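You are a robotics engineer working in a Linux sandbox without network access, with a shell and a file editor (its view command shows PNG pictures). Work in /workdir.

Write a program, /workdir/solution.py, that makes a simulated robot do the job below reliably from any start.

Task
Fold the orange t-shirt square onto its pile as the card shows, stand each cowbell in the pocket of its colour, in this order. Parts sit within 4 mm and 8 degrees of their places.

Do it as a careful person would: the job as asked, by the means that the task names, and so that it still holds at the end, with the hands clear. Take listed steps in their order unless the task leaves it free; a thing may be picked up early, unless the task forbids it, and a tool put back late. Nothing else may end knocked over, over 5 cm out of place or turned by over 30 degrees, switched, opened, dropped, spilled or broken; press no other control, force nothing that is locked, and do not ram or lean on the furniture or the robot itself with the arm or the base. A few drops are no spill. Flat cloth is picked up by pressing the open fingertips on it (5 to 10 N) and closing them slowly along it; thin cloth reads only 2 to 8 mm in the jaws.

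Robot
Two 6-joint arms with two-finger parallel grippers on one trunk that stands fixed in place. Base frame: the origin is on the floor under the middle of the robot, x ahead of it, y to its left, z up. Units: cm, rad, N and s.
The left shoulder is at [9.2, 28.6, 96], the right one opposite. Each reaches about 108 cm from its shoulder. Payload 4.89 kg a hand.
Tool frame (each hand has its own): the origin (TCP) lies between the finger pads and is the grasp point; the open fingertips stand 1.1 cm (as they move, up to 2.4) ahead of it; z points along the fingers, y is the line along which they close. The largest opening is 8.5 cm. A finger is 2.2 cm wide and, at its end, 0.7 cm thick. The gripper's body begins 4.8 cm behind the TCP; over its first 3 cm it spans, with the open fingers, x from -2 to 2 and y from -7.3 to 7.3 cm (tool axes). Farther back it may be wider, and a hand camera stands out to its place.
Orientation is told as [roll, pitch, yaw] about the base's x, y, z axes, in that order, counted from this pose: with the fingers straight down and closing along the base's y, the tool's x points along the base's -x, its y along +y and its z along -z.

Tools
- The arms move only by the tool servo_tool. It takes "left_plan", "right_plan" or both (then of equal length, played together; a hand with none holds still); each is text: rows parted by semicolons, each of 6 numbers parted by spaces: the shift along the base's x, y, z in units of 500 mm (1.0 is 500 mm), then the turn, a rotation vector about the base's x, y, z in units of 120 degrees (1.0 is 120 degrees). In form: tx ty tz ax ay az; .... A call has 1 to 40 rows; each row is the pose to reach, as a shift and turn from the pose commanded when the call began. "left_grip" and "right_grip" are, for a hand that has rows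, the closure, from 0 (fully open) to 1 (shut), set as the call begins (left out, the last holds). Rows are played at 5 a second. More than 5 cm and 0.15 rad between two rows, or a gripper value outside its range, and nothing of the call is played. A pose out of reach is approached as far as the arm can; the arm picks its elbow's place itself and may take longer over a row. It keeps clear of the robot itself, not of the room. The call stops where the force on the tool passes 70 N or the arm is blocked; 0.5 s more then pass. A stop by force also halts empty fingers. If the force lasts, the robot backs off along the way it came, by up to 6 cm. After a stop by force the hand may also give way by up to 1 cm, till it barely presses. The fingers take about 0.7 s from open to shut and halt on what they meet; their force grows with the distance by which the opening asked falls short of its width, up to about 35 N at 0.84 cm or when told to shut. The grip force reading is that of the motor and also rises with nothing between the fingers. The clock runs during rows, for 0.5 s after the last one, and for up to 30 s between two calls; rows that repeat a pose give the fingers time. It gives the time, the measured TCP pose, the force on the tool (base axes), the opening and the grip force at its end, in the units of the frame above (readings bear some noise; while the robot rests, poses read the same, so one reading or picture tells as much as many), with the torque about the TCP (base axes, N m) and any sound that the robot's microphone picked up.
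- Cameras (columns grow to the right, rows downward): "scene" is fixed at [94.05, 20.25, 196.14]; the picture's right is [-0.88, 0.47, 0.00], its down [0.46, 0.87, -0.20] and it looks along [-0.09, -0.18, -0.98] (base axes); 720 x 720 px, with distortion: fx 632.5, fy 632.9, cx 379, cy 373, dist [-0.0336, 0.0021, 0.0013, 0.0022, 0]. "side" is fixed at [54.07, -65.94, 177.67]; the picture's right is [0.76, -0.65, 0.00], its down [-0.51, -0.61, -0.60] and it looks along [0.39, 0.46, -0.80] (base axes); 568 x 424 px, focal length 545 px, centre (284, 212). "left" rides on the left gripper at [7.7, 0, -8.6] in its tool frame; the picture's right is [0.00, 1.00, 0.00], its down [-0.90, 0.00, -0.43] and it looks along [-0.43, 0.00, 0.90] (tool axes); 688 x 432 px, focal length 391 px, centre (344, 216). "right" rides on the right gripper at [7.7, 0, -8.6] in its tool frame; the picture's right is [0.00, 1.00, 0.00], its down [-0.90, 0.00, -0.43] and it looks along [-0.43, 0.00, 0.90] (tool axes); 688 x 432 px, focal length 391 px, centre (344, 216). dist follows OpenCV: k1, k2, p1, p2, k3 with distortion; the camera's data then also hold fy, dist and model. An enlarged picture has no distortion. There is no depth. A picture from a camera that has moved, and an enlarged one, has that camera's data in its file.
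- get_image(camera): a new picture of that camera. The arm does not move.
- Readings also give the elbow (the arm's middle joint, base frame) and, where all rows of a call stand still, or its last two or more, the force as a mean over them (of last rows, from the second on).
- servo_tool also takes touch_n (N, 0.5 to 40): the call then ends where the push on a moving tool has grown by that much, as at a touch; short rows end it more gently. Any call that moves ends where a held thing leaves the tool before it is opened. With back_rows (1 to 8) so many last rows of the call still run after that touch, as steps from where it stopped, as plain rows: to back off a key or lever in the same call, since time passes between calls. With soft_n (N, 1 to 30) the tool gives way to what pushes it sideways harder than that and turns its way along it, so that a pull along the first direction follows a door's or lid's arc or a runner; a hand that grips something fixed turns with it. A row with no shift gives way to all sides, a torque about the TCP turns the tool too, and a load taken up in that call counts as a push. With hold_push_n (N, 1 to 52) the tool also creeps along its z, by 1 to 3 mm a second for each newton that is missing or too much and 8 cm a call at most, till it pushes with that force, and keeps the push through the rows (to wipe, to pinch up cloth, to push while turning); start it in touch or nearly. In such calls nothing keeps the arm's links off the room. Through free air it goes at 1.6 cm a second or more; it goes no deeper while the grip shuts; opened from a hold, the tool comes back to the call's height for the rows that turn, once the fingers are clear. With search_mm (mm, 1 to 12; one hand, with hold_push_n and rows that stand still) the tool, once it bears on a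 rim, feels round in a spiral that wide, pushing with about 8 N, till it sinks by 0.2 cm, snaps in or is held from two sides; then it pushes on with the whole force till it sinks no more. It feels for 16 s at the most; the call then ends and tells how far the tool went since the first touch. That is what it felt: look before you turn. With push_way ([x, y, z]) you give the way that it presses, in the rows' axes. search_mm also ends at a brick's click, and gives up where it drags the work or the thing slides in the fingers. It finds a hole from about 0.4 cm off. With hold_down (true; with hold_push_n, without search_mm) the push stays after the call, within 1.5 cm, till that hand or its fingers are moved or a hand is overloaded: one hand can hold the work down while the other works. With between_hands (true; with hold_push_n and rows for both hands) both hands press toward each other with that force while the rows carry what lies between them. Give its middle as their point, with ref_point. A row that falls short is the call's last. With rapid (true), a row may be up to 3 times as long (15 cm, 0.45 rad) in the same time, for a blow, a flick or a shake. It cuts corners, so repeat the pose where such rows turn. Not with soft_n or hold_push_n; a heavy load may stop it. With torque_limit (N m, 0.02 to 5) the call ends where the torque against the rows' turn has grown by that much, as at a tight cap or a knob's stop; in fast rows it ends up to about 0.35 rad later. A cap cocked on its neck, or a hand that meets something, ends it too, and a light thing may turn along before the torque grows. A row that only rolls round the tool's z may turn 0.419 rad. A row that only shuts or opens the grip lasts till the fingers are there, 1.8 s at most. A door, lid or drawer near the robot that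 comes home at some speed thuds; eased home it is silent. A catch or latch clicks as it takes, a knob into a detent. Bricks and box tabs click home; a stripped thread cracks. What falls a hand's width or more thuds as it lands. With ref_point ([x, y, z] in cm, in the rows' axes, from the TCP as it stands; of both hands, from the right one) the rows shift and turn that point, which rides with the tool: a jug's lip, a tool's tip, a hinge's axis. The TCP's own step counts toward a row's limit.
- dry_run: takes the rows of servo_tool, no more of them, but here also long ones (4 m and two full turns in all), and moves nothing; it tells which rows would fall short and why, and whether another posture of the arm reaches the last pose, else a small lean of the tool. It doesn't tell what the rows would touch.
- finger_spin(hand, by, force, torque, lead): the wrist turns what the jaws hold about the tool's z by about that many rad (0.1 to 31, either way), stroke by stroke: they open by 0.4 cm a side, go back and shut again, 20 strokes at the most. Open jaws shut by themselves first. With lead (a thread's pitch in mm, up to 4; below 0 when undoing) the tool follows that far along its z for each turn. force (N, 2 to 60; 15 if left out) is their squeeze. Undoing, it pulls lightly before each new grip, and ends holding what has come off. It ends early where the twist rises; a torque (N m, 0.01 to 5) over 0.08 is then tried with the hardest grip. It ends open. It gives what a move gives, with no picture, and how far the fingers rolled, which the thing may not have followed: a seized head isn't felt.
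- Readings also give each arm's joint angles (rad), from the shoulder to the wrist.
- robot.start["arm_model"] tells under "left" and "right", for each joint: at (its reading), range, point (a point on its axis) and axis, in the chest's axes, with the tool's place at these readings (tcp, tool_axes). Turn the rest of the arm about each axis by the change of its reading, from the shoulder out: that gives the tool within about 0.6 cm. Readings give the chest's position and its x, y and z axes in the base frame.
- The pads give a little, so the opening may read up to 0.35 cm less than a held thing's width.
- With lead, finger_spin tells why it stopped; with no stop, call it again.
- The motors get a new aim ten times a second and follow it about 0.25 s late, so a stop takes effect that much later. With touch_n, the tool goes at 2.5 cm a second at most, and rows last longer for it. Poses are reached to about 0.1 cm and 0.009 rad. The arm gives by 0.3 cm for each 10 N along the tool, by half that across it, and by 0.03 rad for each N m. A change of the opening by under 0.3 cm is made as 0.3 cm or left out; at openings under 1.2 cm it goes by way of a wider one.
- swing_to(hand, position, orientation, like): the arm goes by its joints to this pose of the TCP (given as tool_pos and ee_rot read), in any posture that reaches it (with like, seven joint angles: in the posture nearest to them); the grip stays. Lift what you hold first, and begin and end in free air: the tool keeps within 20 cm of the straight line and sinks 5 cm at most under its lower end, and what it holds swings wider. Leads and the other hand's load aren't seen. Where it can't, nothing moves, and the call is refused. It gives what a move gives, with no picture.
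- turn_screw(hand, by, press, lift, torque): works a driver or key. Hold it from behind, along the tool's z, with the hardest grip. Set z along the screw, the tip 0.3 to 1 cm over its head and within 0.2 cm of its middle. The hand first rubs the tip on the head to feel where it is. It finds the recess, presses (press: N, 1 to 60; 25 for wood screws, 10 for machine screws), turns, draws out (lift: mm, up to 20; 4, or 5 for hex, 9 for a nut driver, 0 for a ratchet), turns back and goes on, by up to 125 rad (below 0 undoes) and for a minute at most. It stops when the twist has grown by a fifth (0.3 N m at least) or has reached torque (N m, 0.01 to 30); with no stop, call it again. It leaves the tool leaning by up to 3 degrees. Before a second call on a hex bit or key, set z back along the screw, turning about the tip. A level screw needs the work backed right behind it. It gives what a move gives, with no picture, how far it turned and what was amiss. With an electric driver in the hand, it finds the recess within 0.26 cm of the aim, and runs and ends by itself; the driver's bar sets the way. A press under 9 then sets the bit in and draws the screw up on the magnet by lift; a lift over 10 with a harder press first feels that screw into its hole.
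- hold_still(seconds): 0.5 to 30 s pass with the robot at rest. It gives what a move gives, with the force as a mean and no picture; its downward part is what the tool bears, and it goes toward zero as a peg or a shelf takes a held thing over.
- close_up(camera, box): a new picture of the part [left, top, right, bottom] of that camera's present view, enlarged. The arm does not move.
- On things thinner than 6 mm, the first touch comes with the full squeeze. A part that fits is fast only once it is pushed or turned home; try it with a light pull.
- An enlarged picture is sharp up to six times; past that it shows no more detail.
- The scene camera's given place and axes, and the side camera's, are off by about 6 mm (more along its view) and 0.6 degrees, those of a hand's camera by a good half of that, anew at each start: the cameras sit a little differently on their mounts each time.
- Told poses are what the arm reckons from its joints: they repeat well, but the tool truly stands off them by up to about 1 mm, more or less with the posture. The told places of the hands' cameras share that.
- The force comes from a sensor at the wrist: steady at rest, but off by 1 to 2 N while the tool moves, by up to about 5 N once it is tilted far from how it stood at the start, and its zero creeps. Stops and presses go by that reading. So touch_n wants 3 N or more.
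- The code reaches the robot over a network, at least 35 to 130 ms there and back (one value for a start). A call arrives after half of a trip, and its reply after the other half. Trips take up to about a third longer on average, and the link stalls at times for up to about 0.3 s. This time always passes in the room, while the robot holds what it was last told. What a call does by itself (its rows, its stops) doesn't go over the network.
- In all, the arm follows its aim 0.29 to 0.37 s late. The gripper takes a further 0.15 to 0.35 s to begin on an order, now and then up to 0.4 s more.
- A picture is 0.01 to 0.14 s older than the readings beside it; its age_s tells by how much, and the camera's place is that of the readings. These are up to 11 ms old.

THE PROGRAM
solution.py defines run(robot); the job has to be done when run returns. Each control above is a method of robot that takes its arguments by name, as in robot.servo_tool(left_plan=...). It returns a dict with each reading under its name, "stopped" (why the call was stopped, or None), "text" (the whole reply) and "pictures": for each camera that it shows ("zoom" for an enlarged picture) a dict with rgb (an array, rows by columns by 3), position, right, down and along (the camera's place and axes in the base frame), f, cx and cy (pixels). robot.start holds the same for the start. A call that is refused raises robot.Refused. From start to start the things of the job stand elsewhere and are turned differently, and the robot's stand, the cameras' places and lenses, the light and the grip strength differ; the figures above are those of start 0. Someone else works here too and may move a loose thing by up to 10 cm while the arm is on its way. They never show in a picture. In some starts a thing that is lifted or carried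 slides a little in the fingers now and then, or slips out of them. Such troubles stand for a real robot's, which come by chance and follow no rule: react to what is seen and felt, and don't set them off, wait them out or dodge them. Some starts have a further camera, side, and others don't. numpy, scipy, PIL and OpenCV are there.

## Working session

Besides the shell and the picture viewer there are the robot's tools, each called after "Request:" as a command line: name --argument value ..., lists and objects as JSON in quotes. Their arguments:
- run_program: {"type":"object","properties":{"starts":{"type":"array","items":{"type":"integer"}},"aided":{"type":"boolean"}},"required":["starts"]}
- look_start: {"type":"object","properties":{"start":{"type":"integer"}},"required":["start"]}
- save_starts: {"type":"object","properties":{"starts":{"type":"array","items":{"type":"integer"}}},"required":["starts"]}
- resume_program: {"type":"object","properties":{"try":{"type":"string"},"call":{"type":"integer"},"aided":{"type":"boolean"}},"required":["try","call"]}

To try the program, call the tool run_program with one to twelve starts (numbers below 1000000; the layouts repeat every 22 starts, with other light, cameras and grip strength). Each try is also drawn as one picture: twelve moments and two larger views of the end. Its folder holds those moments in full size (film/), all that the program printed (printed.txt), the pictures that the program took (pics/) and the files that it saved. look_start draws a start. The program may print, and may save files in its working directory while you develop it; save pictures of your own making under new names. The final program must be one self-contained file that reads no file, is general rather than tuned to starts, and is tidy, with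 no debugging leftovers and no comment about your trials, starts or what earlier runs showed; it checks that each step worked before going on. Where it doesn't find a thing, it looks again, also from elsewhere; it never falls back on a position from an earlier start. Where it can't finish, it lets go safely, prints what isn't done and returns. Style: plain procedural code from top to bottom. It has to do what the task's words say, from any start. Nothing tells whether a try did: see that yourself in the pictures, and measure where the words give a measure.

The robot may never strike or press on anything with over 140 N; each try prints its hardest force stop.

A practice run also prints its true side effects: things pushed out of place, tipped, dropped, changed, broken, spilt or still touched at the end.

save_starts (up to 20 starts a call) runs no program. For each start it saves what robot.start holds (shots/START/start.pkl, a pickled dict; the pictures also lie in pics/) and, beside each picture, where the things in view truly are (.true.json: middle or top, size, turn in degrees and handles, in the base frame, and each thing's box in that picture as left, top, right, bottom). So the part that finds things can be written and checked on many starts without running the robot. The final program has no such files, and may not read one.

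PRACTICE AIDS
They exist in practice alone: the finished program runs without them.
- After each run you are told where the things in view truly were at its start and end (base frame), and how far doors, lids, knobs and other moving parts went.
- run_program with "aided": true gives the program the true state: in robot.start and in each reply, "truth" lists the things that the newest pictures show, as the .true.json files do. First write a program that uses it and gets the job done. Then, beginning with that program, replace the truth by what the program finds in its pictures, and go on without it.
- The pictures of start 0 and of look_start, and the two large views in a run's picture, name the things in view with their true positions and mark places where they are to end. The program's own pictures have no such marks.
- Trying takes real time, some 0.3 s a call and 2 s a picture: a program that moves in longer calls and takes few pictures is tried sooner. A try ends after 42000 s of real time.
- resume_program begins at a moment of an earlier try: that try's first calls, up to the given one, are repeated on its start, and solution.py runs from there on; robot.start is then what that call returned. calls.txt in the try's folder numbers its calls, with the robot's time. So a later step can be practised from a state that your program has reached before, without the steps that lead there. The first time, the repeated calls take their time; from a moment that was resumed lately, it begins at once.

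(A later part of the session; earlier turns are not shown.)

Request:
run_program --starts '[1320,1343,1366,1390,1413,1436,1460,1484,1508,1533,1559,1575]' --aided true

```text
start 1320: the program ran to its end; ended at 272 s after 104 calls; force stops 0; side effects: none; picture: runs/015_start1320/film.png
truly, at the start (base frame, cm): orange t-shirt middle [86.2, -13.4, 77.5], its own corners (two of the hem, then the upper outer ends) [[81.6, -12.6, 74.3], [85.3, -14.4, 74.1], [88.3, -21.7, 74.1], [87.4, -3.0, 74.1]], the middle of its top edge [91.7, -13.7, 74.7], 21% lying open; prize board middle [76.4, 27.4, 75.2], turned 11.0 degrees; gold cowbell middle [78.5, 1.9, 76.9], turned -111.0 degrees; silver cowbell middle [86.3, 19.3, 76.9], turned 32.0 degrees; red cowbell middle [66.8, 16.7, 76.9], turned 55.0 degrees; green cowbell middle [65.8, 28.0, 76.9], turned 83.0 degrees; blue cowbell middle [88.4, 44.9, 76.9], turned 5.0 degrees; folded orange t-shirt middle [83.1, -49.9, 77.1], turned -76.0 degrees; folded orange t-shirt middle [84.1, -48.7, 75.0], turned -79.0 degrees
truly, at the end (base frame, cm): orange t-shirt middle [73.7, -12.9, 74.8], its own corners (two of the hem, then the upper outer ends) [[73.8, 10.4, 74.9], [78.9, 8.3, 75.0], [71.4, -23.7, 76.9], [67.6, -22.9, 74.5]], the middle of its top edge [72.1, -32.8, 74.2], 48% lying open; prize board middle [76.2, 30.2, 75.2], turned 11.0 degrees; gold cowbell middle [87.4, 28.4, 76.9], turned -111.0 degrees; silver cowbell middle [86.3, 19.3, 76.9], turned 32.0 degrees; red cowbell middle [66.4, 19.4, 76.9], turned 54.0 degrees; green cowbell middle [65.8, 28.0, 76.9], turned 83.0 degrees; blue cowbell middle [88.4, 44.9, 76.9], turned 5.0 degrees; folded orange t-shirt middle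 [83.1, -49.9, 77.1], turned -76.0 degrees; folded orange t-shirt middle [84.1, -48.7, 75.0], turned -79.0 degrees

start 1343: the program ran to its end; ended at 241 s after 106 calls; force stops 0; side effects: none; picture: runs/015_start1343/film.png
truly, at the start (base frame, cm): orange t-shirt middle [76.8, -19.7, 77.5], its own corners (two of the hem, then the upper outer ends) [[72.2, -20.4, 74.3], [76.3, -20.9, 74.1], [81.6, -26.7, 74.1], [74.4, -9.5, 74.1]], the middle of its top edge [82.1, -18.0, 74.7], 20% lying open; prize board middle [69.3, 16.9, 75.2], turned 0.0 degrees; gold cowbell middle [61.1, 23.3, 76.9], turned -48.0 degrees; silver cowbell middle [67.9, 35.4, 76.9], turned -117.0 degrees; red cowbell middle [84.9, 13.6, 76.9], turned 25.0 degrees; green cowbell middle [59.8, 11.1, 76.9], turned 170.0 degrees; blue cowbell middle [61.1, -0.1, 76.9], turned -68.0 degrees; folded orange t-shirt middle [69.7, -52.0, 77.1], turned -95.0 degrees; folded orange t-shirt middle [70.7, -52.2, 75.0], turned -98.0 degrees
truly, at the end (base frame, cm): orange t-shirt middle [65.3, -16.7, 74.6], its own corners (two of the hem, then the upper outer ends) [[63.0, 5.0, 74.7], [75.6, 5.8, 74.2], [82.1, -22.9, 74.1], [58.3, -27.2, 74.5]], the middle of its top edge [63.5, -36.2, 74.2], 66% lying open; prize board middle [80.0, 27.0, 75.2], turned 0.0 degrees; gold cowbell middle [61.1, 23.3, 76.9], turned -48.0 degrees; silver cowbell middle [67.9, 35.4, 76.9], turned -117.0 degrees; red cowbell middle [88.0, 15.8, 76.9], turned 33.0 degrees; green cowbell middle [59.4, 32.1, 76.9], turned 169.0 degrees; blue cowbell middle [56.5, 17.0, 76.9], turned -68.0 degrees; folded orange t-shirt middle [69.7, -52.0, 77.1], turned -95.0 degrees; folded orange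 t-shirt middle [70.7, -52.2, 75.0], turned -98.0 degrees

start 1366: the program ran to its end; ended at 410 s after 178 calls; force stops 0; side effects: none; picture: runs/015_start1366/film.png
truly, at the start (base frame, cm): orange t-shirt middle [83.1, -26.6, 77.5], its own corners (two of the hem, then the upper outer ends) [[78.5, -27.0, 74.3], [82.6, -27.7, 74.1], [87.5, -33.9, 74.1], [81.4, -16.2, 74.1]], the middle of its top edge [88.5, -25.3, 74.6], 21% lying open; prize board middle [75.7, 10.0, 75.2], turned 4.0 degrees; gold cowbell middle [86.0, 13.8, 76.9], turned 104.0 degrees; silver cowbell middle [66.2, -12.7, 76.9], turned 1.0 degrees; red cowbell middle [80.7, 30.4, 76.9], turned -20.0 degrees; green cowbell middle [65.1, 31.3, 76.9], turned 41.0 degrees; blue cowbell middle [72.1, 33.7, 76.9], turned 149.0 degrees; folded orange t-shirt middle [76.7, -56.0, 77.1], turned -89.0 degrees
truly, at the end (base frame, cm): orange t-shirt middle [74.9, -56.2, 79.5], its own corners (two of the hem, then the upper outer ends) [[85.6, -56.7, 79.7], [85.9, -60.3, 79.0], [71.6, -55.8, 79.0], [75.1, -51.0, 81.5]], the middle of its top edge [84.2, -57.2, 80.8], 25% lying open; prize board middle [75.9, 9.9, 75.2], turned 5.0 degrees; gold cowbell middle [77.0, -0.8, 78.7], turned 5.0 degrees; silver cowbell middle [76.4, 4.6, 78.7], turned 5.0 degrees; red cowbell middle [75.9, 9.9, 78.7], turned -175.0 degrees; green cowbell middle [75.2, 15.4, 78.7], turned 5.0 degrees; blue cowbell middle [74.7, 20.7, 78.7], turned -174.0 degrees; folded orange t-shirt middle [76.7, -56.1, 77.1], turned -88.0 degrees; folded orange t-shirt middle [77.8, -55.6, 75.0], turned -91.0 degrees

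start 1390: the program ran to its end; ended at 300 s after 111 calls; force stops 0; side effects: none; picture: runs/015_start1390/film.png
truly, at the start (base frame, cm): orange t-shirt middle [82.3, -18.1, 77.5], its own corners (two of the hem, then the upper outer ends) [[78.4, -20.5, 74.3], [82.4, -19.5, 74.1], [89.4, -22.9, 74.1], [76.4, -9.6, 74.1]], the middle of its top edge [86.6, -14.7, 74.7], 21% lying open; prize board middle [83.5, 23.5, 75.2], turned 0.0 degrees; gold cowbell middle [73.2, 18.9, 76.9], turned -58.0 degrees; silver cowbell middle [74.5, 33.5, 76.9], turned -32.0 degrees; red cowbell middle [75.6, 27.6, 76.9], turned 168.0 degrees; green cowbell middle [97.4, 10.7, 76.9], turned -42.0 degrees; blue cowbell middle [80.5, -4.9, 76.9], turned -82.0 degrees
truly, at the end (base frame, cm): orange t-shirt middle [77.1, -12.1, 74.8], its own corners (two of the hem, then the upper outer ends) [[77.8, 11.2, 74.9], [80.0, 9.2, 75.7], [78.6, -23.7, 76.8], [72.7, -20.5, 74.5]], the middle of its top edge [75.0, -32.1, 74.2], 45% lying open; prize board middle [83.3, 30.2, 75.2], turned 0.0 degrees; gold cowbell middle [73.2, 18.9, 76.9], turned -58.0 degrees; silver cowbell middle [74.5, 33.5, 76.9], turned -32.0 degrees; red cowbell middle [75.6, 27.6, 76.9], turned 168.0 degrees; green cowbell middle [92.8, 30.6, 76.9], turned -44.0 degrees; blue cowbell middle [94.2, 23.1, 76.9], turned -87.0 degrees

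start 1413: the program ran to its end; ended at 132 s after 53 calls; force stops 0; side effects: none; picture: runs/015_start1413/film.png
truly, at the start (base frame, cm): orange t-shirt middle [74.5, -2.8, 77.5], its own corners (two of the hem, then the upper outer ends) [[69.9, -3.0, 74.3], [73.9, -4.0, 74.1], [78.4, -10.4, 74.1], [73.4, 7.6, 74.1]], the middle of its top edge [79.9, -1.9, 74.7], 21% lying open; prize board middle [63.3, 40.1, 75.2], turned 1.0 degrees; gold cowbell middle [55.4, 44.8, 76.9], turned 109.0 degrees; silver cowbell middle [75.2, 27.4, 76.9], turned 22.0 degrees; red cowbell middle [69.7, 12.4, 76.9], turned -128.0 degrees; green cowbell middle [56.0, 36.6, 76.9], turned 35.0 degrees; blue cowbell middle [82.1, 30.9, 76.9], turned -131.0 degrees
truly, at the end (base frame, cm): orange t-shirt middle [65.3, -2.7, 74.6], its own corners (two of the hem, then the upper outer ends) [[64.8, 17.3, 74.6], [75.6, 20.5, 74.2], [84.9, -10.4, 74.1], [56.3, -14.3, 74.5]], the middle of its top edge [63.2, -22.3, 74.2], 68% lying open; prize board middle [63.3, 40.1, 75.2], turned 1.0 degrees; gold cowbell middle [55.4, 44.8, 76.9], turned 109.0 degrees; silver cowbell middle [81.9, 39.8, 76.9], turned 23.0 degrees; red cowbell middle [74.3, 35.3, 76.9], turned -125.0 degrees; green cowbell middle [56.0, 36.6, 76.9], turned 35.0 degrees; blue cowbell middle [82.1, 30.9, 76.9], turned -131.0 degrees; folded orange t-shirt middle [67.8, -37.6, 77.1], turned -81.0 degrees; folded orange t-shirt middle [68.9, -36.5, 75.0], turned -84.0 degrees

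start 1436: the program ran to its end; ended at 162 s after 65 calls; force stops 0; side effects: none; picture: runs/015_start1436/film.png
truly, at the start (base frame, cm): orange t-shirt middle [69.0, -11.6, 77.5], its own corners (two of the hem, then the upper outer ends) [[64.8, -13.5, 74.3], [68.9, -12.8, 74.1], [75.6, -17.0, 74.1], [63.9, -2.4, 74.1]], the middle of its top edge [73.6, -8.5, 74.7], 21% lying open; prize board middle [87.3, 26.4, 75.2], turned 162.0 degrees; gold cowbell middle [58.2, 27.5, 76.9], turned -72.0 degrees; silver cowbell middle [73.4, 45.1, 76.9], turned 92.0 degrees; red cowbell middle [75.2, 13.2, 76.9], turned -113.0 degrees; green cowbell middle [67.2, 35.0, 76.9], turned -163.0 degrees; blue cowbell middle [63.1, 15.7, 76.9], turned -52.0 degrees; folded orange t-shirt middle [69.9, -44.4, 77.1], turned -75.0 degrees
truly, at the end (base frame, cm): orange t-shirt middle [64.4, -5.1, 74.6], its own corners (two of the hem, then the upper outer ends) [[61.4, 18.5, 74.4], [77.3, 15.6, 74.9], [82.2, -16.1, 74.1], [57.1, -13.1, 74.5]], the middle of its top edge [59.1, -24.7, 74.2], 67% lying open; prize board middle [92.9, 35.4, 75.2], turned 162.0 degrees; gold cowbell middle [58.2, 27.5, 76.9], turned -72.0 degrees; silver cowbell middle [73.4, 45.1, 76.9], turned 92.0 degrees; red cowbell middle [75.8, 25.4, 76.9], turned -108.0 degrees; green cowbell middle [67.2, 35.0, 76.9], turned -163.0 degrees; blue cowbell middle [66.7, 25.4, 76.9], turned -53.0 degrees; folded orange t-shirt middle [69.9, -44.4, 77.1], turned -75.0 degrees; folded orange t-shirt middle [70.8, -43.2, 75.0], turned -78.0 degrees

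start 1460: the program ran to its end; ended at 166 s after 64 calls; force stops 0; side effects: none; picture: runs/015_start1460/film.png
truly, at the start (base frame, cm): orange t-shirt middle [64.6, -19.6, 77.5], its own corners (two of the hem, then the upper outer ends) [[60.1, -20.9, 74.3], [64.3, -20.9, 74.1], [70.2, -26.0, 74.1], [61.0, -9.8, 74.1]], the middle of its top edge [69.6, -17.4, 74.6], 21% lying open; prize board middle [83.6, 5.0, 75.2], turned 177.0 degrees; gold cowbell middle [63.2, 13.1, 76.9], turned 7.0 degrees; silver cowbell middle [66.1, 29.5, 76.9], turned -151.0 degrees; red cowbell middle [66.7, 6.0, 76.9], turned -137.0 degrees; green cowbell middle [59.1, 25.0, 76.9], turned 136.0 degrees; blue cowbell middle [65.5, 35.7, 76.9], turned 121.0 degrees; folded orange t-shirt middle [71.9, -50.5, 77.1], turned -119.0 degrees
truly, at the end (base frame, cm): orange t-shirt middle [65.0, -10.0, 74.6], its own corners (two of the hem, then the upper outer ends) [[61.7, 13.8, 74.5], [78.2, 10.0, 74.2], [82.4, -19.5, 74.7], [57.4, -18.9, 74.5]], the middle of its top edge [60.7, -29.8, 74.2], 67% lying open; prize board middle [92.4, 23.8, 75.2], turned -164.0 degrees; gold cowbell middle [76.0, 25.9, 76.9], turned 7.0 degrees; silver cowbell middle [66.1, 29.5, 76.9], turned -151.0 degrees; red cowbell middle [68.4, 21.4, 76.9], turned -139.0 degrees; green cowbell middle [59.1, 25.0, 76.9], turned 136.0 degrees; blue cowbell middle [65.5, 35.7, 76.9], turned 121.0 degrees; folded orange t-shirt middle [71.9, -50.5, 77.1], turned -119.0 degrees; folded orange t-shirt middle [72.8, -50.1, 75.0], turned -122.0 degrees

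start 1484: the program ran to its end; ended at 4 s after 2 calls; force stops 0; side effects: none; picture: runs/015_start1484/film.png
truly, at the start (base frame, cm): orange t-shirt middle [75.8, -35.7, 77.5], its own corners (two of the hem, then the upper outer ends) [[71.4, -34.6, 74.3], [75.0, -36.6, 74.1], [77.6, -44.0, 74.1], [77.6, -25.4, 74.1]], the middle of its top edge [81.3, -36.2, 74.7], 21% lying open; prize board middle [85.7, -7.4, 75.2], turned -155.0 degrees; gold cowbell middle [59.0, -8.0, 76.9], turned 173.0 degrees; silver cowbell middle [69.8, 1.6, 76.9], turned 20.0 degrees; red cowbell middle [67.4, -9.2, 76.9], turned -58.0 degrees; green cowbell middle [65.9, 13.8, 76.9], turned -91.0 degrees; blue cowbell middle [57.4, 23.1, 76.9], turned -133.0 degrees; folded orange t-shirt middle [70.9, -59.8, 77.1], turned -111.0 degrees; folded orange t-shirt middle [71.9, -59.5, 75.0], turned -113.0 degrees
truly, at the end (base frame, cm): orange t-shirt middle [75.8, -35.7, 77.5], its own corners (two of the hem, then the upper outer ends) [[71.4, -34.6, 74.3], [75.0, -36.6, 74.1], [77.6, -44.0, 74.1], [77.6, -25.4, 74.1]], the middle of its top edge [81.3, -36.2, 74.7], 21% lying open; prize board middle [85.7, -7.4, 75.2], turned -155.0 degrees; gold cowbell middle [59.0, -8.0, 76.9], turned 173.0 degrees; silver cowbell middle [69.8, 1.6, 76.9], turned 20.0 degrees; red cowbell middle [67.4, -9.2, 76.9], turned -58.0 degrees; green cowbell middle [65.9, 13.8, 76.9], turned -91.0 degrees; blue cowbell middle [57.4, 23.1, 76.9], turned -133.0 degrees; folded orange t-shirt middle [70.9, -59.8, 77.1], turned -111.0 degrees; folded orange t-shirt middle [71.9, -59.5, 75.0], turned -113.0 degrees

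start 1508: the program ran to its end; ended at 95 s after 48 calls; force stops 0; side effects: none; picture: runs/015_start1508/film.png
truly, at the start (base frame, cm): orange t-shirt middle [66.1, -28.8, 77.5], its own corners (two of the hem, then the upper outer ends) [[62.0, -30.9, 74.3], [66.0, -30.1, 74.1], [72.8, -34.1, 74.1], [60.8, -19.9, 74.1]], the middle of its top edge [70.6, -25.7, 74.6], 21% lying open; prize board middle [77.4, -4.1, 75.2], turned 11.0 degrees; gold cowbell middle [62.3, 14.1, 76.9], turned 153.0 degrees; silver cowbell middle [79.6, 21.4, 76.9], turned 158.0 degrees; red cowbell middle [66.9, -8.0, 76.9], turned -66.0 degrees; green cowbell middle [62.0, 27.1, 76.9], turned 126.0 degrees; blue cowbell middle [68.6, 16.7, 76.9], turned -31.0 degrees
truly, at the end (base frame, cm): orange t-shirt middle [66.1, -28.8, 77.5], its own corners (two of the hem, then the upper outer ends) [[62.0, -30.9, 74.3], [66.0, -30.1, 74.1], [72.8, -34.1, 74.1], [60.8, -19.9, 74.1]], the middle of its top edge [70.6, -25.7, 74.6], 21% lying open; prize board middle [86.2, 11.1, 75.2], turned 61.0 degrees; gold cowbell middle [62.3, 14.1, 76.9], turned 153.0 degrees; silver cowbell middle [79.6, 21.4, 76.9], turned 158.0 degrees; red cowbell middle [56.4, 8.5, 76.9], turned -72.0 degrees; green cowbell middle [62.0, 27.1, 76.9], turned 126.0 degrees; blue cowbell middle [68.6, 16.7, 76.9], turned -31.0 degrees; folded orange t-shirt middle [72.6, -65.0, 77.1], turned -109.0 degrees; folded orange t-shirt middle [73.6, -64.8, 75.0], turned -112.0 degrees

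start 1533: the program ran to its end; ended at 476 s after 201 calls; force stops 0; side effects: none; picture: runs/015_start1533/film.png
truly, at the start (base frame, cm): orange t-shirt middle [68.9, -31.5, 77.5], its own corners (two of the hem, then the upper outer ends) [[64.6, -33.2, 74.3], [68.8, -32.8, 74.1], [75.2, -37.3, 74.1], [64.4, -22.1, 74.1]], the middle of its top edge [73.7, -28.8, 74.6], 20% lying open; prize board middle [67.3, 20.0, 75.2], turned 0.0 degrees; gold cowbell middle [57.5, 19.3, 76.9], turned -3.0 degrees; silver cowbell middle [57.4, 33.7, 76.9], turned -80.0 degrees; red cowbell middle [58.0, -2.4, 76.9], turned -10.0 degrees; green cowbell middle [85.3, 16.3, 76.9], turned 55.0 degrees; blue cowbell middle [57.2, 26.7, 76.9], turned -126.0 degrees
truly, at the end (base frame, cm): orange t-shirt middle [65.7, -65.6, 79.6], its own corners (two of the hem, then the upper outer ends) [[75.3, -64.8, 79.1], [73.9, -68.9, 78.3], [63.5, -66.2, 79.5], [66.1, -60.9, 80.4]], the middle of its top edge [75.9, -64.8, 80.1], 26% lying open; prize board middle [67.2, 20.2, 75.2], turned 0.0 degrees; gold cowbell middle [67.2, 9.4, 78.7], turned 0.0 degrees; silver cowbell middle [57.4, 33.7, 76.9], turned -80.0 degrees; red cowbell middle [59.5, 14.0, 76.9], turned -8.0 degrees; green cowbell middle [85.3, 16.3, 76.9], turned 55.0 degrees; blue cowbell middle [57.2, 26.7, 76.9], turned -126.0 degrees; folded orange t-shirt middle [67.0, -63.6, 77.1], turned -85.0 degrees; folded orange t-shirt middle [68.3, -62.9, 75.0], turned -88.0 degrees

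start 1559: the program ran to its end; ended at 359 s after 132 calls; force stops 0; side effects: none; picture: runs/015_start1559/film.png
truly, at the start (base frame, cm): orange t-shirt middle [82.9, -23.1, 77.5], its own corners (two of the hem, then the upper outer ends) [[78.3, -23.5, 74.3], [82.4, -24.3, 74.1], [87.2, -30.5, 74.1], [81.3, -12.8, 74.1]], the middle of its top edge [88.3, -21.9, 74.6], 21% lying open; prize board middle [84.9, 6.6, 75.2], turned 177.0 degrees; gold cowbell middle [91.7, 27.7, 76.9], turned 117.0 degrees; silver cowbell middle [74.0, 26.4, 76.9], turned 100.0 degrees; red cowbell middle [72.8, -3.2, 76.9], turned -115.0 degrees; green cowbell middle [75.7, 17.9, 76.9], turned 102.0 degrees; blue cowbell middle [71.4, 3.6, 76.9], turned 55.0 degrees
truly, at the end (base frame, cm): orange t-shirt middle [77.8, -13.3, 74.8], its own corners (two of the hem, then the upper outer ends) [[78.2, 10.0, 74.7], [81.3, 8.4, 75.1], [77.8, -23.3, 76.8], [71.7, -24.0, 74.5]], the middle of its top edge [77.6, -33.0, 74.2], 47% lying open; prize board middle [84.8, 21.8, 75.2], turned 98.0 degrees; gold cowbell middle [92.7, 30.3, 76.9], turned 117.0 degrees; silver cowbell middle [74.0, 26.4, 76.9], turned 100.0 degrees; red cowbell middle [100.0, 30.3, 76.9], turned -23.0 degrees; green cowbell middle [103.2, 21.2, 76.9], turned 11.0 degrees; blue cowbell middle [79.2, 28.7, 76.9], turned 56.0 degrees

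start 1575: the program ran to its end; ended at 217 s after 90 calls; force stops 0; side effects: none; picture: runs/015_start1575/film.png
truly, at the start (base frame, cm): orange t-shirt middle [87.7, -16.1, 77.5], its own corners (two of the hem, then the upper outer ends) [[84.4, -19.3, 74.3], [88.0, -17.4, 74.1], [95.7, -19.2, 74.1], [80.0, -9.0, 74.1]], the middle of its top edge [91.2, -11.8, 74.7], 21% lying open; prize board middle [48.7, 16.9, 75.2], turned 140.0 degrees; gold cowbell middle [65.8, -3.4, 76.9], turned -101.0 degrees; silver cowbell middle [37.3, 20.0, 76.9], turned 57.0 degrees; red cowbell middle [62.8, 16.5, 76.9], turned -99.0 degrees; green cowbell middle [46.7, 0.4, 76.9], turned 129.0 degrees; blue cowbell middle [73.6, -1.2, 76.9], turned -50.0 degrees
truly, at the end (base frame, cm): orange t-shirt middle [72.7, -2.6, 74.8], its own corners (two of the hem, then the upper outer ends) [[51.2, -3.9, 74.2], [74.0, -24.6, 75.2], [89.0, -13.4, 74.3], [56.5, 13.9, 74.5]], the middle of its top edge [79.7, 7.8, 74.2], 63% lying open; prize board middle [47.4, 18.3, 75.2], turned 140.0 degrees; gold cowbell middle [83.7, 14.0, 76.9], turned -101.0 degrees; silver cowbell middle [37.3, 20.0, 76.9], turned 57.0 degrees; red cowbell middle [63.5, 32.0, 76.9], turned -92.0 degrees; green cowbell middle [72.0, 25.7, 76.9], turned 131.0 degrees; blue cowbell middle [78.4, 19.2, 76.9], turned -54.0 degrees
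```

```bash
cd /workdir; for d in runs/015_*; do echo "== $d"; grep -E 'PINCH|STOP.*(held|block|force)|\[.*(reach|body)|Trouble:|Error|OVERHANG|WORKPLACE' $d/log.txt | cut -c1-210; done; python3 rows.py '015*' 3.2
```

```text
== runs/015_start1320
WORKPLACE -58.94 2.4 base y -10.01 pile [20.4, -98.74] 13.5 [10.81, 9.54]
012 lower_bell<carry_bell<set_aside t=27.3 real=77 STOP stopped in row 8 (left hand): the force on the too  | l [25.0, -20.5, 1.8] F[-0.8, 0.6, 0.4] w2.36 g36
024 lower_bell<carry_bell<set_aside t=51.6 real=166 STOP stopped in row 8 (left hand): the force on the too  | l [4.0, -29.5, 1.7] F[-0.2, 0.5, 0.2] w2.36 g36
PINCH spread_shirt<fold_shirt True l [23.1, -53.2] w0.40 r [27.6, -72.1] w0.24
PINCH lay_face_down<fold_shirt True l [6.8, -44.3] w0.32 r [28.6, -44.4] w0.56
PINCH fold_far_side<fold_shirt True l [24.2, -39.0] w0.24 r [31.3, -70.3] w0.32
069 travel<pinch<pinch t=172.3 real=2104  ['left hand out of reach, approached as far as the arm can: row 8 (row 8: the arm would meet the other arm; short by 1.0 cm and 0.017 rad)'] | l [4.1, -73.6, 21.2] F[-0
PINCH fold_in_half<fold_shirt False r [17.1, -77.4] w3.00 l [3.1, -78.7] w3.00
080 travel<pinch<pinch t=203.7 real=2331  ['left hand out of reach, approached as far as the arm can: row 8 (row 8: the arm would meet the other arm; short by 0.9 cm and 0.017 rad)'] | l [4.3, -73.9, 21.1] F[-0
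PINCH fold_in_half<fold_shirt False r [17.3, -77.7] w3.04 l [3.3, -79.0] w3.00
091 travel<pinch<pinch t=235.9 real=2560  ['left hand out of reach, approached as far as the arm can: row 8 (row 8: the arm would meet the other arm; short by 1.0 cm and 0.017 rad)'] | l [4.3, -74.0, 21.3] F[-1
PINCH fold_in_half<fold_shirt False r [17.6, -77.8] w3.00 l [3.6, -79.3] w3.00
<run_path>.Trouble: the shirt's collar cannot be picked up
== runs/015_start1343
WORKPLACE -52.56 2.4 base y -13.45 pile [16.32, -91.0] -6.58 [10.85, 9.26]
018 lower_bell<carry_bell<set_aside t=37.3 real=125 STOP stopped in row 10 (left hand): the force on the to  | l [35.5, -23.5, 1.7] F[0.0, -0.4, 2.1] w2.35 g39
036 lower_bell<carry_bell<set_aside t=75.8 real=284 STOP stopped in row 9 (left hand): the force on the too  | l [4.0, -22.0, 1.7] F[0.1, -0.4, 2.2] w2.35 g40
054 lower_bell<carry_bell<set_aside t=113.5 real=435 STOP stopped in row 9 (left hand): the force on the too  | l [7.0, -7.0, 1.7] F[-0.4, -0.1, 2.7] w2.35 g40
PINCH spread_shirt<fold_shirt True l [19.8, -50.6] w0.41 r [30.6, -67.2] w0.24
PINCH lay_face_down<fold_shirt True l [6.4, -37.4] w0.31 r [28.9, -38.1] w0.43
<run_path>.Trouble: the shirt doesn't lie as it should
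== runs/015_start1366
WORKPLACE -52.17 2.4 base y -13.46 pile [12.83, -95.0] 0.0 [10.83, 9.33]
012 lower_bell<carry_bell<set_aside t=25.7 real=69 STOP stopped in row 9 (right hand): the force on the to  | r [3.9, -22.0, 1.7] F[0.2, -0.7, 1.3] w2.37 g40
024 lower_bell<carry_bell<set_aside t=52.2 real=168 STOP stopped in row 9 (left hand): the force on the too  | l [26.5, -14.5, 1.8] F[0.5, -0.4, 0.4] w2.37 g40
PINCH spread_shirt<fold_shirt True l [16.9, -57.0] w0.39 r [26.0, -74.4] w0.23
PINCH lay_face_down<fold_shirt True l [5.9, -37.7] w0.29 r [28.4, -37.2] w0.39
PINCH fold_far_side<fold_shirt True l [22.0, -33.3] w0.21 r [31.6, -62.0] w0.29
PINCH fold_in_half<fold_shirt True r [18.1, -71.9] w0.36 l [4.1, -74.9] w0.23
PINCH draw_onto_pile<draw_onto_pile<put_on_pile True r [11.9, -66.5] w0.65
OVERHANG [0.9, 0.0, -0.3, 2.0] pile0 [14.4, -94.4, 1.0] -2 pile1 [13.3, -94.9, 3.1] 2 {'centre': [11.5, -95.0, 5.5], 'corners': [[3.0, -85.9, 5.6], [2.9, -103.2, 5.2], [23.2, -101.5, 5.1], [24.1, -87.3, 4.9]], 
115 lower_bell<seat_held_bell<carry_bell t=286.6 real=3150 STOP stopped in row 9 (left hand): the force on the too  | l [13.9, -39.6, 3.2] F[0.4, -0.1, -0.2] w2.39 g40
129 lower_bell<seat_held_bell<carry_bell t=315.9 real=3213 STOP stopped in row 9 (left hand): the force on the too  | l [13.6, -34.2, 3.6] F[-0.6, 0.0, 0.1] w2.37 g40
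143 lower_bell<seat_held_bell<carry_bell t=343.7 real=3273 STOP stopped in row 9 (left hand): the force on the too  | l [12.9, -28.9, 3.5] F[0.1, 0.8, 0.3] w2.37 g40
157 lower_bell<seat_held_bell<carry_bell t=372.3 real=3341 STOP stopped in row 9 (left hand): the force on the too  | l [12.6, -23.4, 3.6] F[0.4, 0.0, 0.0] w2.37 g40
171 lower_bell<seat_held_bell<carry_bell t=396.9 real=3403 STOP stopped in row 9 (left hand): the force on the too  | l [12.1, -18.1, 3.6] F[0.0, 0.0, 0.4] w2.37 g40
== runs/015_start1390
WORKPLACE -53.33 1.4 base y -9.64 pile [21.33, -101.83] 0.0 [10.67, 9.5]
012 lower_bell<carry_bell<set_aside t=28.6 real=103 STOP stopped in row 9 (left hand): the force on the too  | l [26.6, -20.5, 1.8] F[1.0, -0.5, 0.2] w2.37 g37
024 lower_bell<carry_bell<set_aside t=56.9 real=214 STOP stopped in row 9 (left hand): the force on the too  | l [25.3, -13.3, 1.8] F[1.4, 0.5, 0.6] w2.40 g37
PINCH spread_shirt<fold_shirt True l [8.0, -55.4] w0.45 r [23.9, -66.9] w0.24
PINCH lay_face_down<fold_shirt True l [7.0, -41.6] w0.32 r [28.0, -39.8] w0.40
PINCH fold_far_side<fold_shirt True l [23.3, -33.8] w0.32 r [30.3, -64.8] w0.35
068 travel<pinch<pinch t=176.6 real=2031  ['left hand out of reach, approached as far as the arm can: row 9 (row 9: the arm would meet the other arm; short by 1.9 cm and 0.035 rad)', 'right hand out of reach, a
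PINCH fold_in_half<fold_shirt False r [15.7, -71.1] w3.04 l [1.7, -74.4] w3.01
077 travel<look<look_at_shirt t=202.7 real=2246 STOP stopped in row 5 (left hand): the arm was blocked   | l [-1.3, -73.8, 18.7] F[1.4, -0.2, 2.9] w8.51 g0 | r [13.2, -72.9, 17.5] F[-0.5, 0.6, 1.4] w3.04 g0
083 travel<pinch<pinch t=219.1 real=2287  ['left hand out of reach, approached as far as the arm can: row 8 (row 8: the arm would meet the other arm; short by 1.0 cm and 0.017 rad)'] | l [2.0, -71.0, 22.0] F[2.
PINCH fold_in_half<fold_shirt False r [15.5, -71.4] w2.96 l [1.5, -79.7] w3.01
092 travel<look<look_at_shirt t=247.9 real=2503  ['left hand out of reach, approached as far as the arm can: row 5 (row 5: the arm would meet the other arm; short by 2.1 cm and 0.035 rad)', 'right hand out of r
098 travel<pinch<pinch t=263.9 real=2542  ['left hand out of reach, approached as far as the arm can: row 9 (row 9: the arm would meet the other arm; short by 2.4 cm and 0.052 rad)', 'right hand out of reach, a
PINCH fold_in_half<fold_shirt False r [15.2, -72.5] w3.04 l [1.2, -75.9] w3.01
<run_path>.Trouble: the shirt's collar cannot be picked up
== runs/015_start1413
WORKPLACE -57.51 2.4 base y 1.14 pile [14.86, -96.48] 8.75 [10.91, 9.43]
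012 lower_bell<carry_bell<set_aside t=28.0 real=96 STOP stopped in row 8 (left hand): the force on the too  | l [22.0, -23.5, 1.7] F[0.4, 0.2, 0.9] w2.35 g42
024 lower_bell<carry_bell<set_aside t=53.9 real=195 STOP stopped in row 9 (left hand): the force on the too  | l [29.5, -19.0, 1.7] F[0.3, 0.1, 1.5] w2.35 g42
PINCH spread_shirt<fold_shirt True l [19.5, -52.9] w0.40 r [27.7, -70.7] w0.23
PINCH lay_face_down<fold_shirt True l [6.4, -42.9] w0.32 r [28.0, -42.8] w0.61
<run_path>.Trouble: the shirt doesn't lie as it should
== runs/015_start1436
WORKPLACE -52.95 2.4 base y -4.06 pile [16.94, -93.1] 14.04 [10.83, 9.3]
012 lower_bell<carry_bell<set_aside t=26.1 real=69 STOP stopped in row 8 (left hand): the force on the too  | l [14.4, -23.4, 1.7] F[0.2, 0.0, 1.1] w2.31 g30
024 lower_bell<carry_bell<set_aside t=52.5 real=170 STOP stopped in row 9 (left hand): the force on the too  | l [23.6, -23.6, 1.7] F[0.4, 0.0, 1.1] w2.37 g30
PINCH spread_shirt<fold_shirt True l [10.5, -53.4] w0.56 r [25.1, -66.5] w0.33
PINCH lay_face_down<fold_shirt True l [7.9, -41.6] w0.33 r [27.6, -40.0] w0.56
<run_path>.Trouble: the shirt doesn't lie as it should
== runs/015_start1460
WORKPLACE -47.66 2.4 base y -8.72 pile [18.82, -88.88] -29.05 [10.83, 9.11]
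012 lower_bell<carry_bell<set_aside t=27.9 real=80 STOP stopped in row 9 (left hand): the force on the too  | l [16.0, -17.5, 1.7] F[0.4, -0.1, 1.4] w2.37 g29
024 lower_bell<carry_bell<set_aside t=54.8 real=189 STOP stopped in row 9 (left hand): the force on the too  | l [23.5, -13.0, 1.8] F[0.4, -0.2, 1.3] w2.37 g28
PINCH spread_shirt<fold_shirt True l [6.8, -50.5] w0.48 r [19.2, -66.0] w0.39
PINCH lay_face_down<fold_shirt True l [7.5, -36.3] w0.21 r [27.3, -34.5] w0.57
<run_path>.Trouble: the shirt doesn't lie as it should
== runs/015_start1484
<run_path>.Trouble: the table cannot be found
== runs/015_start1508
WORKPLACE -50.1 2.4 base y -21.0 pile [20.09, -93.91] -19.65 [10.82, 9.22]
012 lower_bell<carry_bell<set_aside t=27.2 real=80 STOP stopped in row 9 (left hand): the force on the too  | l [4.1, -20.5, 1.7] F[-0.3, -0.3, 0.4] w2.36 g24
<run_path>.Trouble: the shirt cannot be picked up
== runs/015_start1533
WORKPLACE -54.19 2.4 base y -15.16 pile [13.64, -102.27] 3.01 [10.94, 9.52]
012 lower_bell<carry_bell<set_aside t=25.9 real=82 STOP stopped in row 8 (left hand): the force on the too  | l [7.0, -25.1, 1.7] F[-0.2, 0.4, 0.8] w2.37 g38
PINCH spread_shirt<fold_shirt True l [10.6, -63.1] w0.48 r [24.3, -77.3] w0.29
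PINCH lay_face_down<fold_shirt True l [7.6, -42.9] w0.29 r [28.4, -40.9] w0.40
042 draw_cloth<lay_face_down<fold_shirt t=111.1 real=1609  ["right hand out of reach, approached as far as the arm can: row 4 (row 4: the arm would meet the robot's body; short by 0.6 cm and 0.0 rad)"] | l [-3.
PINCH fold_far_side<fold_shirt True l [23.8, -36.1] w0.24 r [32.9, -65.2] w0.19
PINCH fold_in_half<fold_shirt True r [17.5, -74.6] w0.35 l [3.5, -76.6] w0.19
PINCH draw_onto_pile<draw_onto_pile<put_on_pile True r [12.3, -76.4] w0.67
OVERHANG [0.41, -0.13, 1.02, 4.55] pile0 [15.4, -102.0, 1.0] 2 pile1 [14.1, -102.7, 3.1] 5 {'centre': [12.8, -104.7, 5.6], 'corners': [[2.5, -97.0, 5.6], [7.0, -115.1, 3.9], [22.1, -112.5, 5.0], [23.3, -94.4, 5
105 lower_bell<seat_held_bell<carry_bell t=264.6 real=3099 STOP stopped in row 9 (left hand): the force on the too  | l [14.6, -29.6, 3.3] F[-0.6, 0.1, 0.9] w2.40 g38
<run_path>.Trouble: not in their pockets: blue, green, red, silver
== runs/015_start1559
WORKPLACE -44.21 1.4 base y -9.99 pile [24.61, -98.46] 28.81 [10.9, 9.7]
012 lower_bell<carry_bell<set_aside t=26.2 real=79 STOP stopped in row 9 (left hand): the force on the too  | l [25.0, -3.9, 1.7] F[-0.1, 0.1, 1.4] w2.37 g41
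024 lower_bell<carry_bell<set_aside t=53.0 real=197 STOP stopped in row 8 (left hand): the force on the too  | l [11.5, -5.5, 1.7] F[0.0, -0.1, 0.6] w2.37 g41
037 lower_bell<carry_bell<set_aside t=89.4 real=346 STOP stopped in row 9 (left hand): the force on the too  | l [32.7, -4.1, 1.8] F[-0.3, 0.0, 1.2] w2.40 g41
049 lower_bell<carry_bell<set_aside t=121.8 real=474 STOP stopped in row 9 (left hand): the force on the too  | l [35.9, -12.9, 1.8] F[0.6, -0.4, 1.3] w2.40 g41
PINCH spread_shirt<fold_shirt True l [12.2, -48.8] w0.39 r [21.2, -66.1] w0.24
PINCH lay_face_down<fold_shirt True l [6.2, -29.5] w0.24 r [28.8, -29.1] w0.27
PINCH fold_far_side<fold_shirt True l [25.2, -23.8] w0.21 r [29.5, -53.8] w0.27
093 travel<pinch<pinch t=248.3 real=2170  ['left hand out of reach, approached as far as the arm can: row 9 (row 9: the arm would meet the other arm; short by 2.3 cm and 0.052 rad)', 'right hand out of reach, a
PINCH fold_in_half<fold_shirt False r [16.2, -63.0] w3.03 l [2.2, -66.6] w3.00
102 travel<look<look_at_shirt t=274.5 real=2363 STOP stopped in row 5 (left hand): the arm was blocked   | l [-0.8, -65.8, 19.0] F[0.1, -0.9, 0.9] w8.52 g0 | r [13.4, -64.8, 17.6] F[0.5, 0.0, 0.8] w3.03 g0
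108 travel<pinch<pinch t=292.0 real=2409  ['left hand out of reach, approached as far as the arm can: row 9 (row 9: the arm would meet the other arm; short by 1.8 cm and 0.035 rad)'] | l [2.5, -61.4, 20.9] F[0.
PINCH fold_in_half<fold_shirt False r [16.2, -64.3] w3.03 l [2.2, -67.4] w3.00
117 travel<look<look_at_shirt t=319.6 real=2605  ['left hand out of reach, approached as far as the arm can: row 5 (row 5: the arm would meet the other arm; short by 2.0 cm and 0.035 rad)', 'right hand out of r
PINCH fold_in_half<fold_shirt False r [16.1, -65.2] w3.03 l [2.1, -68.1] w3.00
<run_path>.Trouble: the shirt's collar cannot be picked up
== runs/015_start1575
WORKPLACE -44.99 1.4 base y -29.91 pile [22.41, -90.76] 20.56 [10.88, 9.56]
012 lower_bell<carry_bell<set_aside t=28.0 real=94 STOP stopped in row 8 (left hand): the force on the too  | l [41.5, -26.5, 1.8] F[0.7, -0.4, 0.2] w2.35 g30
024 lower_bell<carry_bell<set_aside t=55.6 real=212 STOP stopped in row 8 (left hand): the force on the too  | l [40.0, -16.0, 1.7] F[0.4, -0.9, 0.3] w2.35 g30
036 lower_bell<carry_bell<set_aside t=86.5 real=336 STOP stopped in row 8 (left hand): the force on the too  | l [41.5, -43.0, 1.8] F[0.2, -0.7, 0.8] w2.35 g30
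050 lower_bell<carry_bell<set_aside t=118.2 real=461 STOP stopped in row 8 (left hand): the force on the too  | l [41.5, -35.5, 1.7] F[-0.2, -0.3, 1.1] w2.35 g30
PINCH spread_shirt<fold_shirt True l [20.8, -58.1] w0.43 r [27.9, -76.4] w0.29
080 travel<pinch<pinch t=191.8 real=1360  ['right hand out of reach, approached as far as the arm can: row 10 (row 10: the arm would meet the other arm; short by 2.2 cm and 0.035 rad)'] | l [10.3, -38.3, 25.1] 
084 <genexpr><travel<pinch t=206.3 real=1408  ['right hand out of reach, approached as far as the arm can: row 17 (row 17: the arm would meet the other arm; short by 3.9 cm and 0.0 rad)'] | r [27.9, -32.0, 13.6
    r = pinch_core(grasps, *a, **k); log('PINCH', callers(), r, *['%s %s w%.2f' % (h[0], np.round(g[0], 1).tolist(), opening(h)) for h, g in grasps.items()]); return r
<run_path>.Trouble: an arm cannot get to where it is needed
087 travel<look t=212.5 real=1433  ['left hand out of reach, approached as far as the arm can: row 3 (row 3: the arm would meet the other arm; short by 1.2 cm and 0.017 rad)'] | l [2.8, -35.8, 19.7] F[-0.7, -2.
088 travel<look t=214.2 real=1441  ['left hand out of reach, approached as far as the arm can: row 4 (row 4: the arm would meet the other arm; short by 0.7 cm and 0.017 rad)'] | l [11.1, -27.0, 21.4] F[-0.9, -2
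089 travel<look t=216.1 real=1449  ['right hand out of reach, approached as far as the arm can: row 2 (row 2: the arm would meet the other arm; short by 4.3 cm and 0.052 rad)'] | r [19.6, -36.3, 25.8] F[-0.7, 0
090 <genexpr><travel<look t=217.4 real=1454  ['left hand out of reach, approached as far as the arm can: row 3 (row 3: the arm would meet the other arm; short by 1.7 cm and 0.017 rad)'] | l [3.5, -35.0, 23.0] F
    r = pinch_core(grasps, *a, **k); log('PINCH', callers(), r, *['%s %s w%.2f' % (h[0], np.round(g[0], 1).tolist(), opening(h)) for h, g in grasps.items()]); return r
<run_path>.Trouble: an arm cannot get to where it is needed
<run_path>.Trouble: an arm cannot get to where it is needed
```

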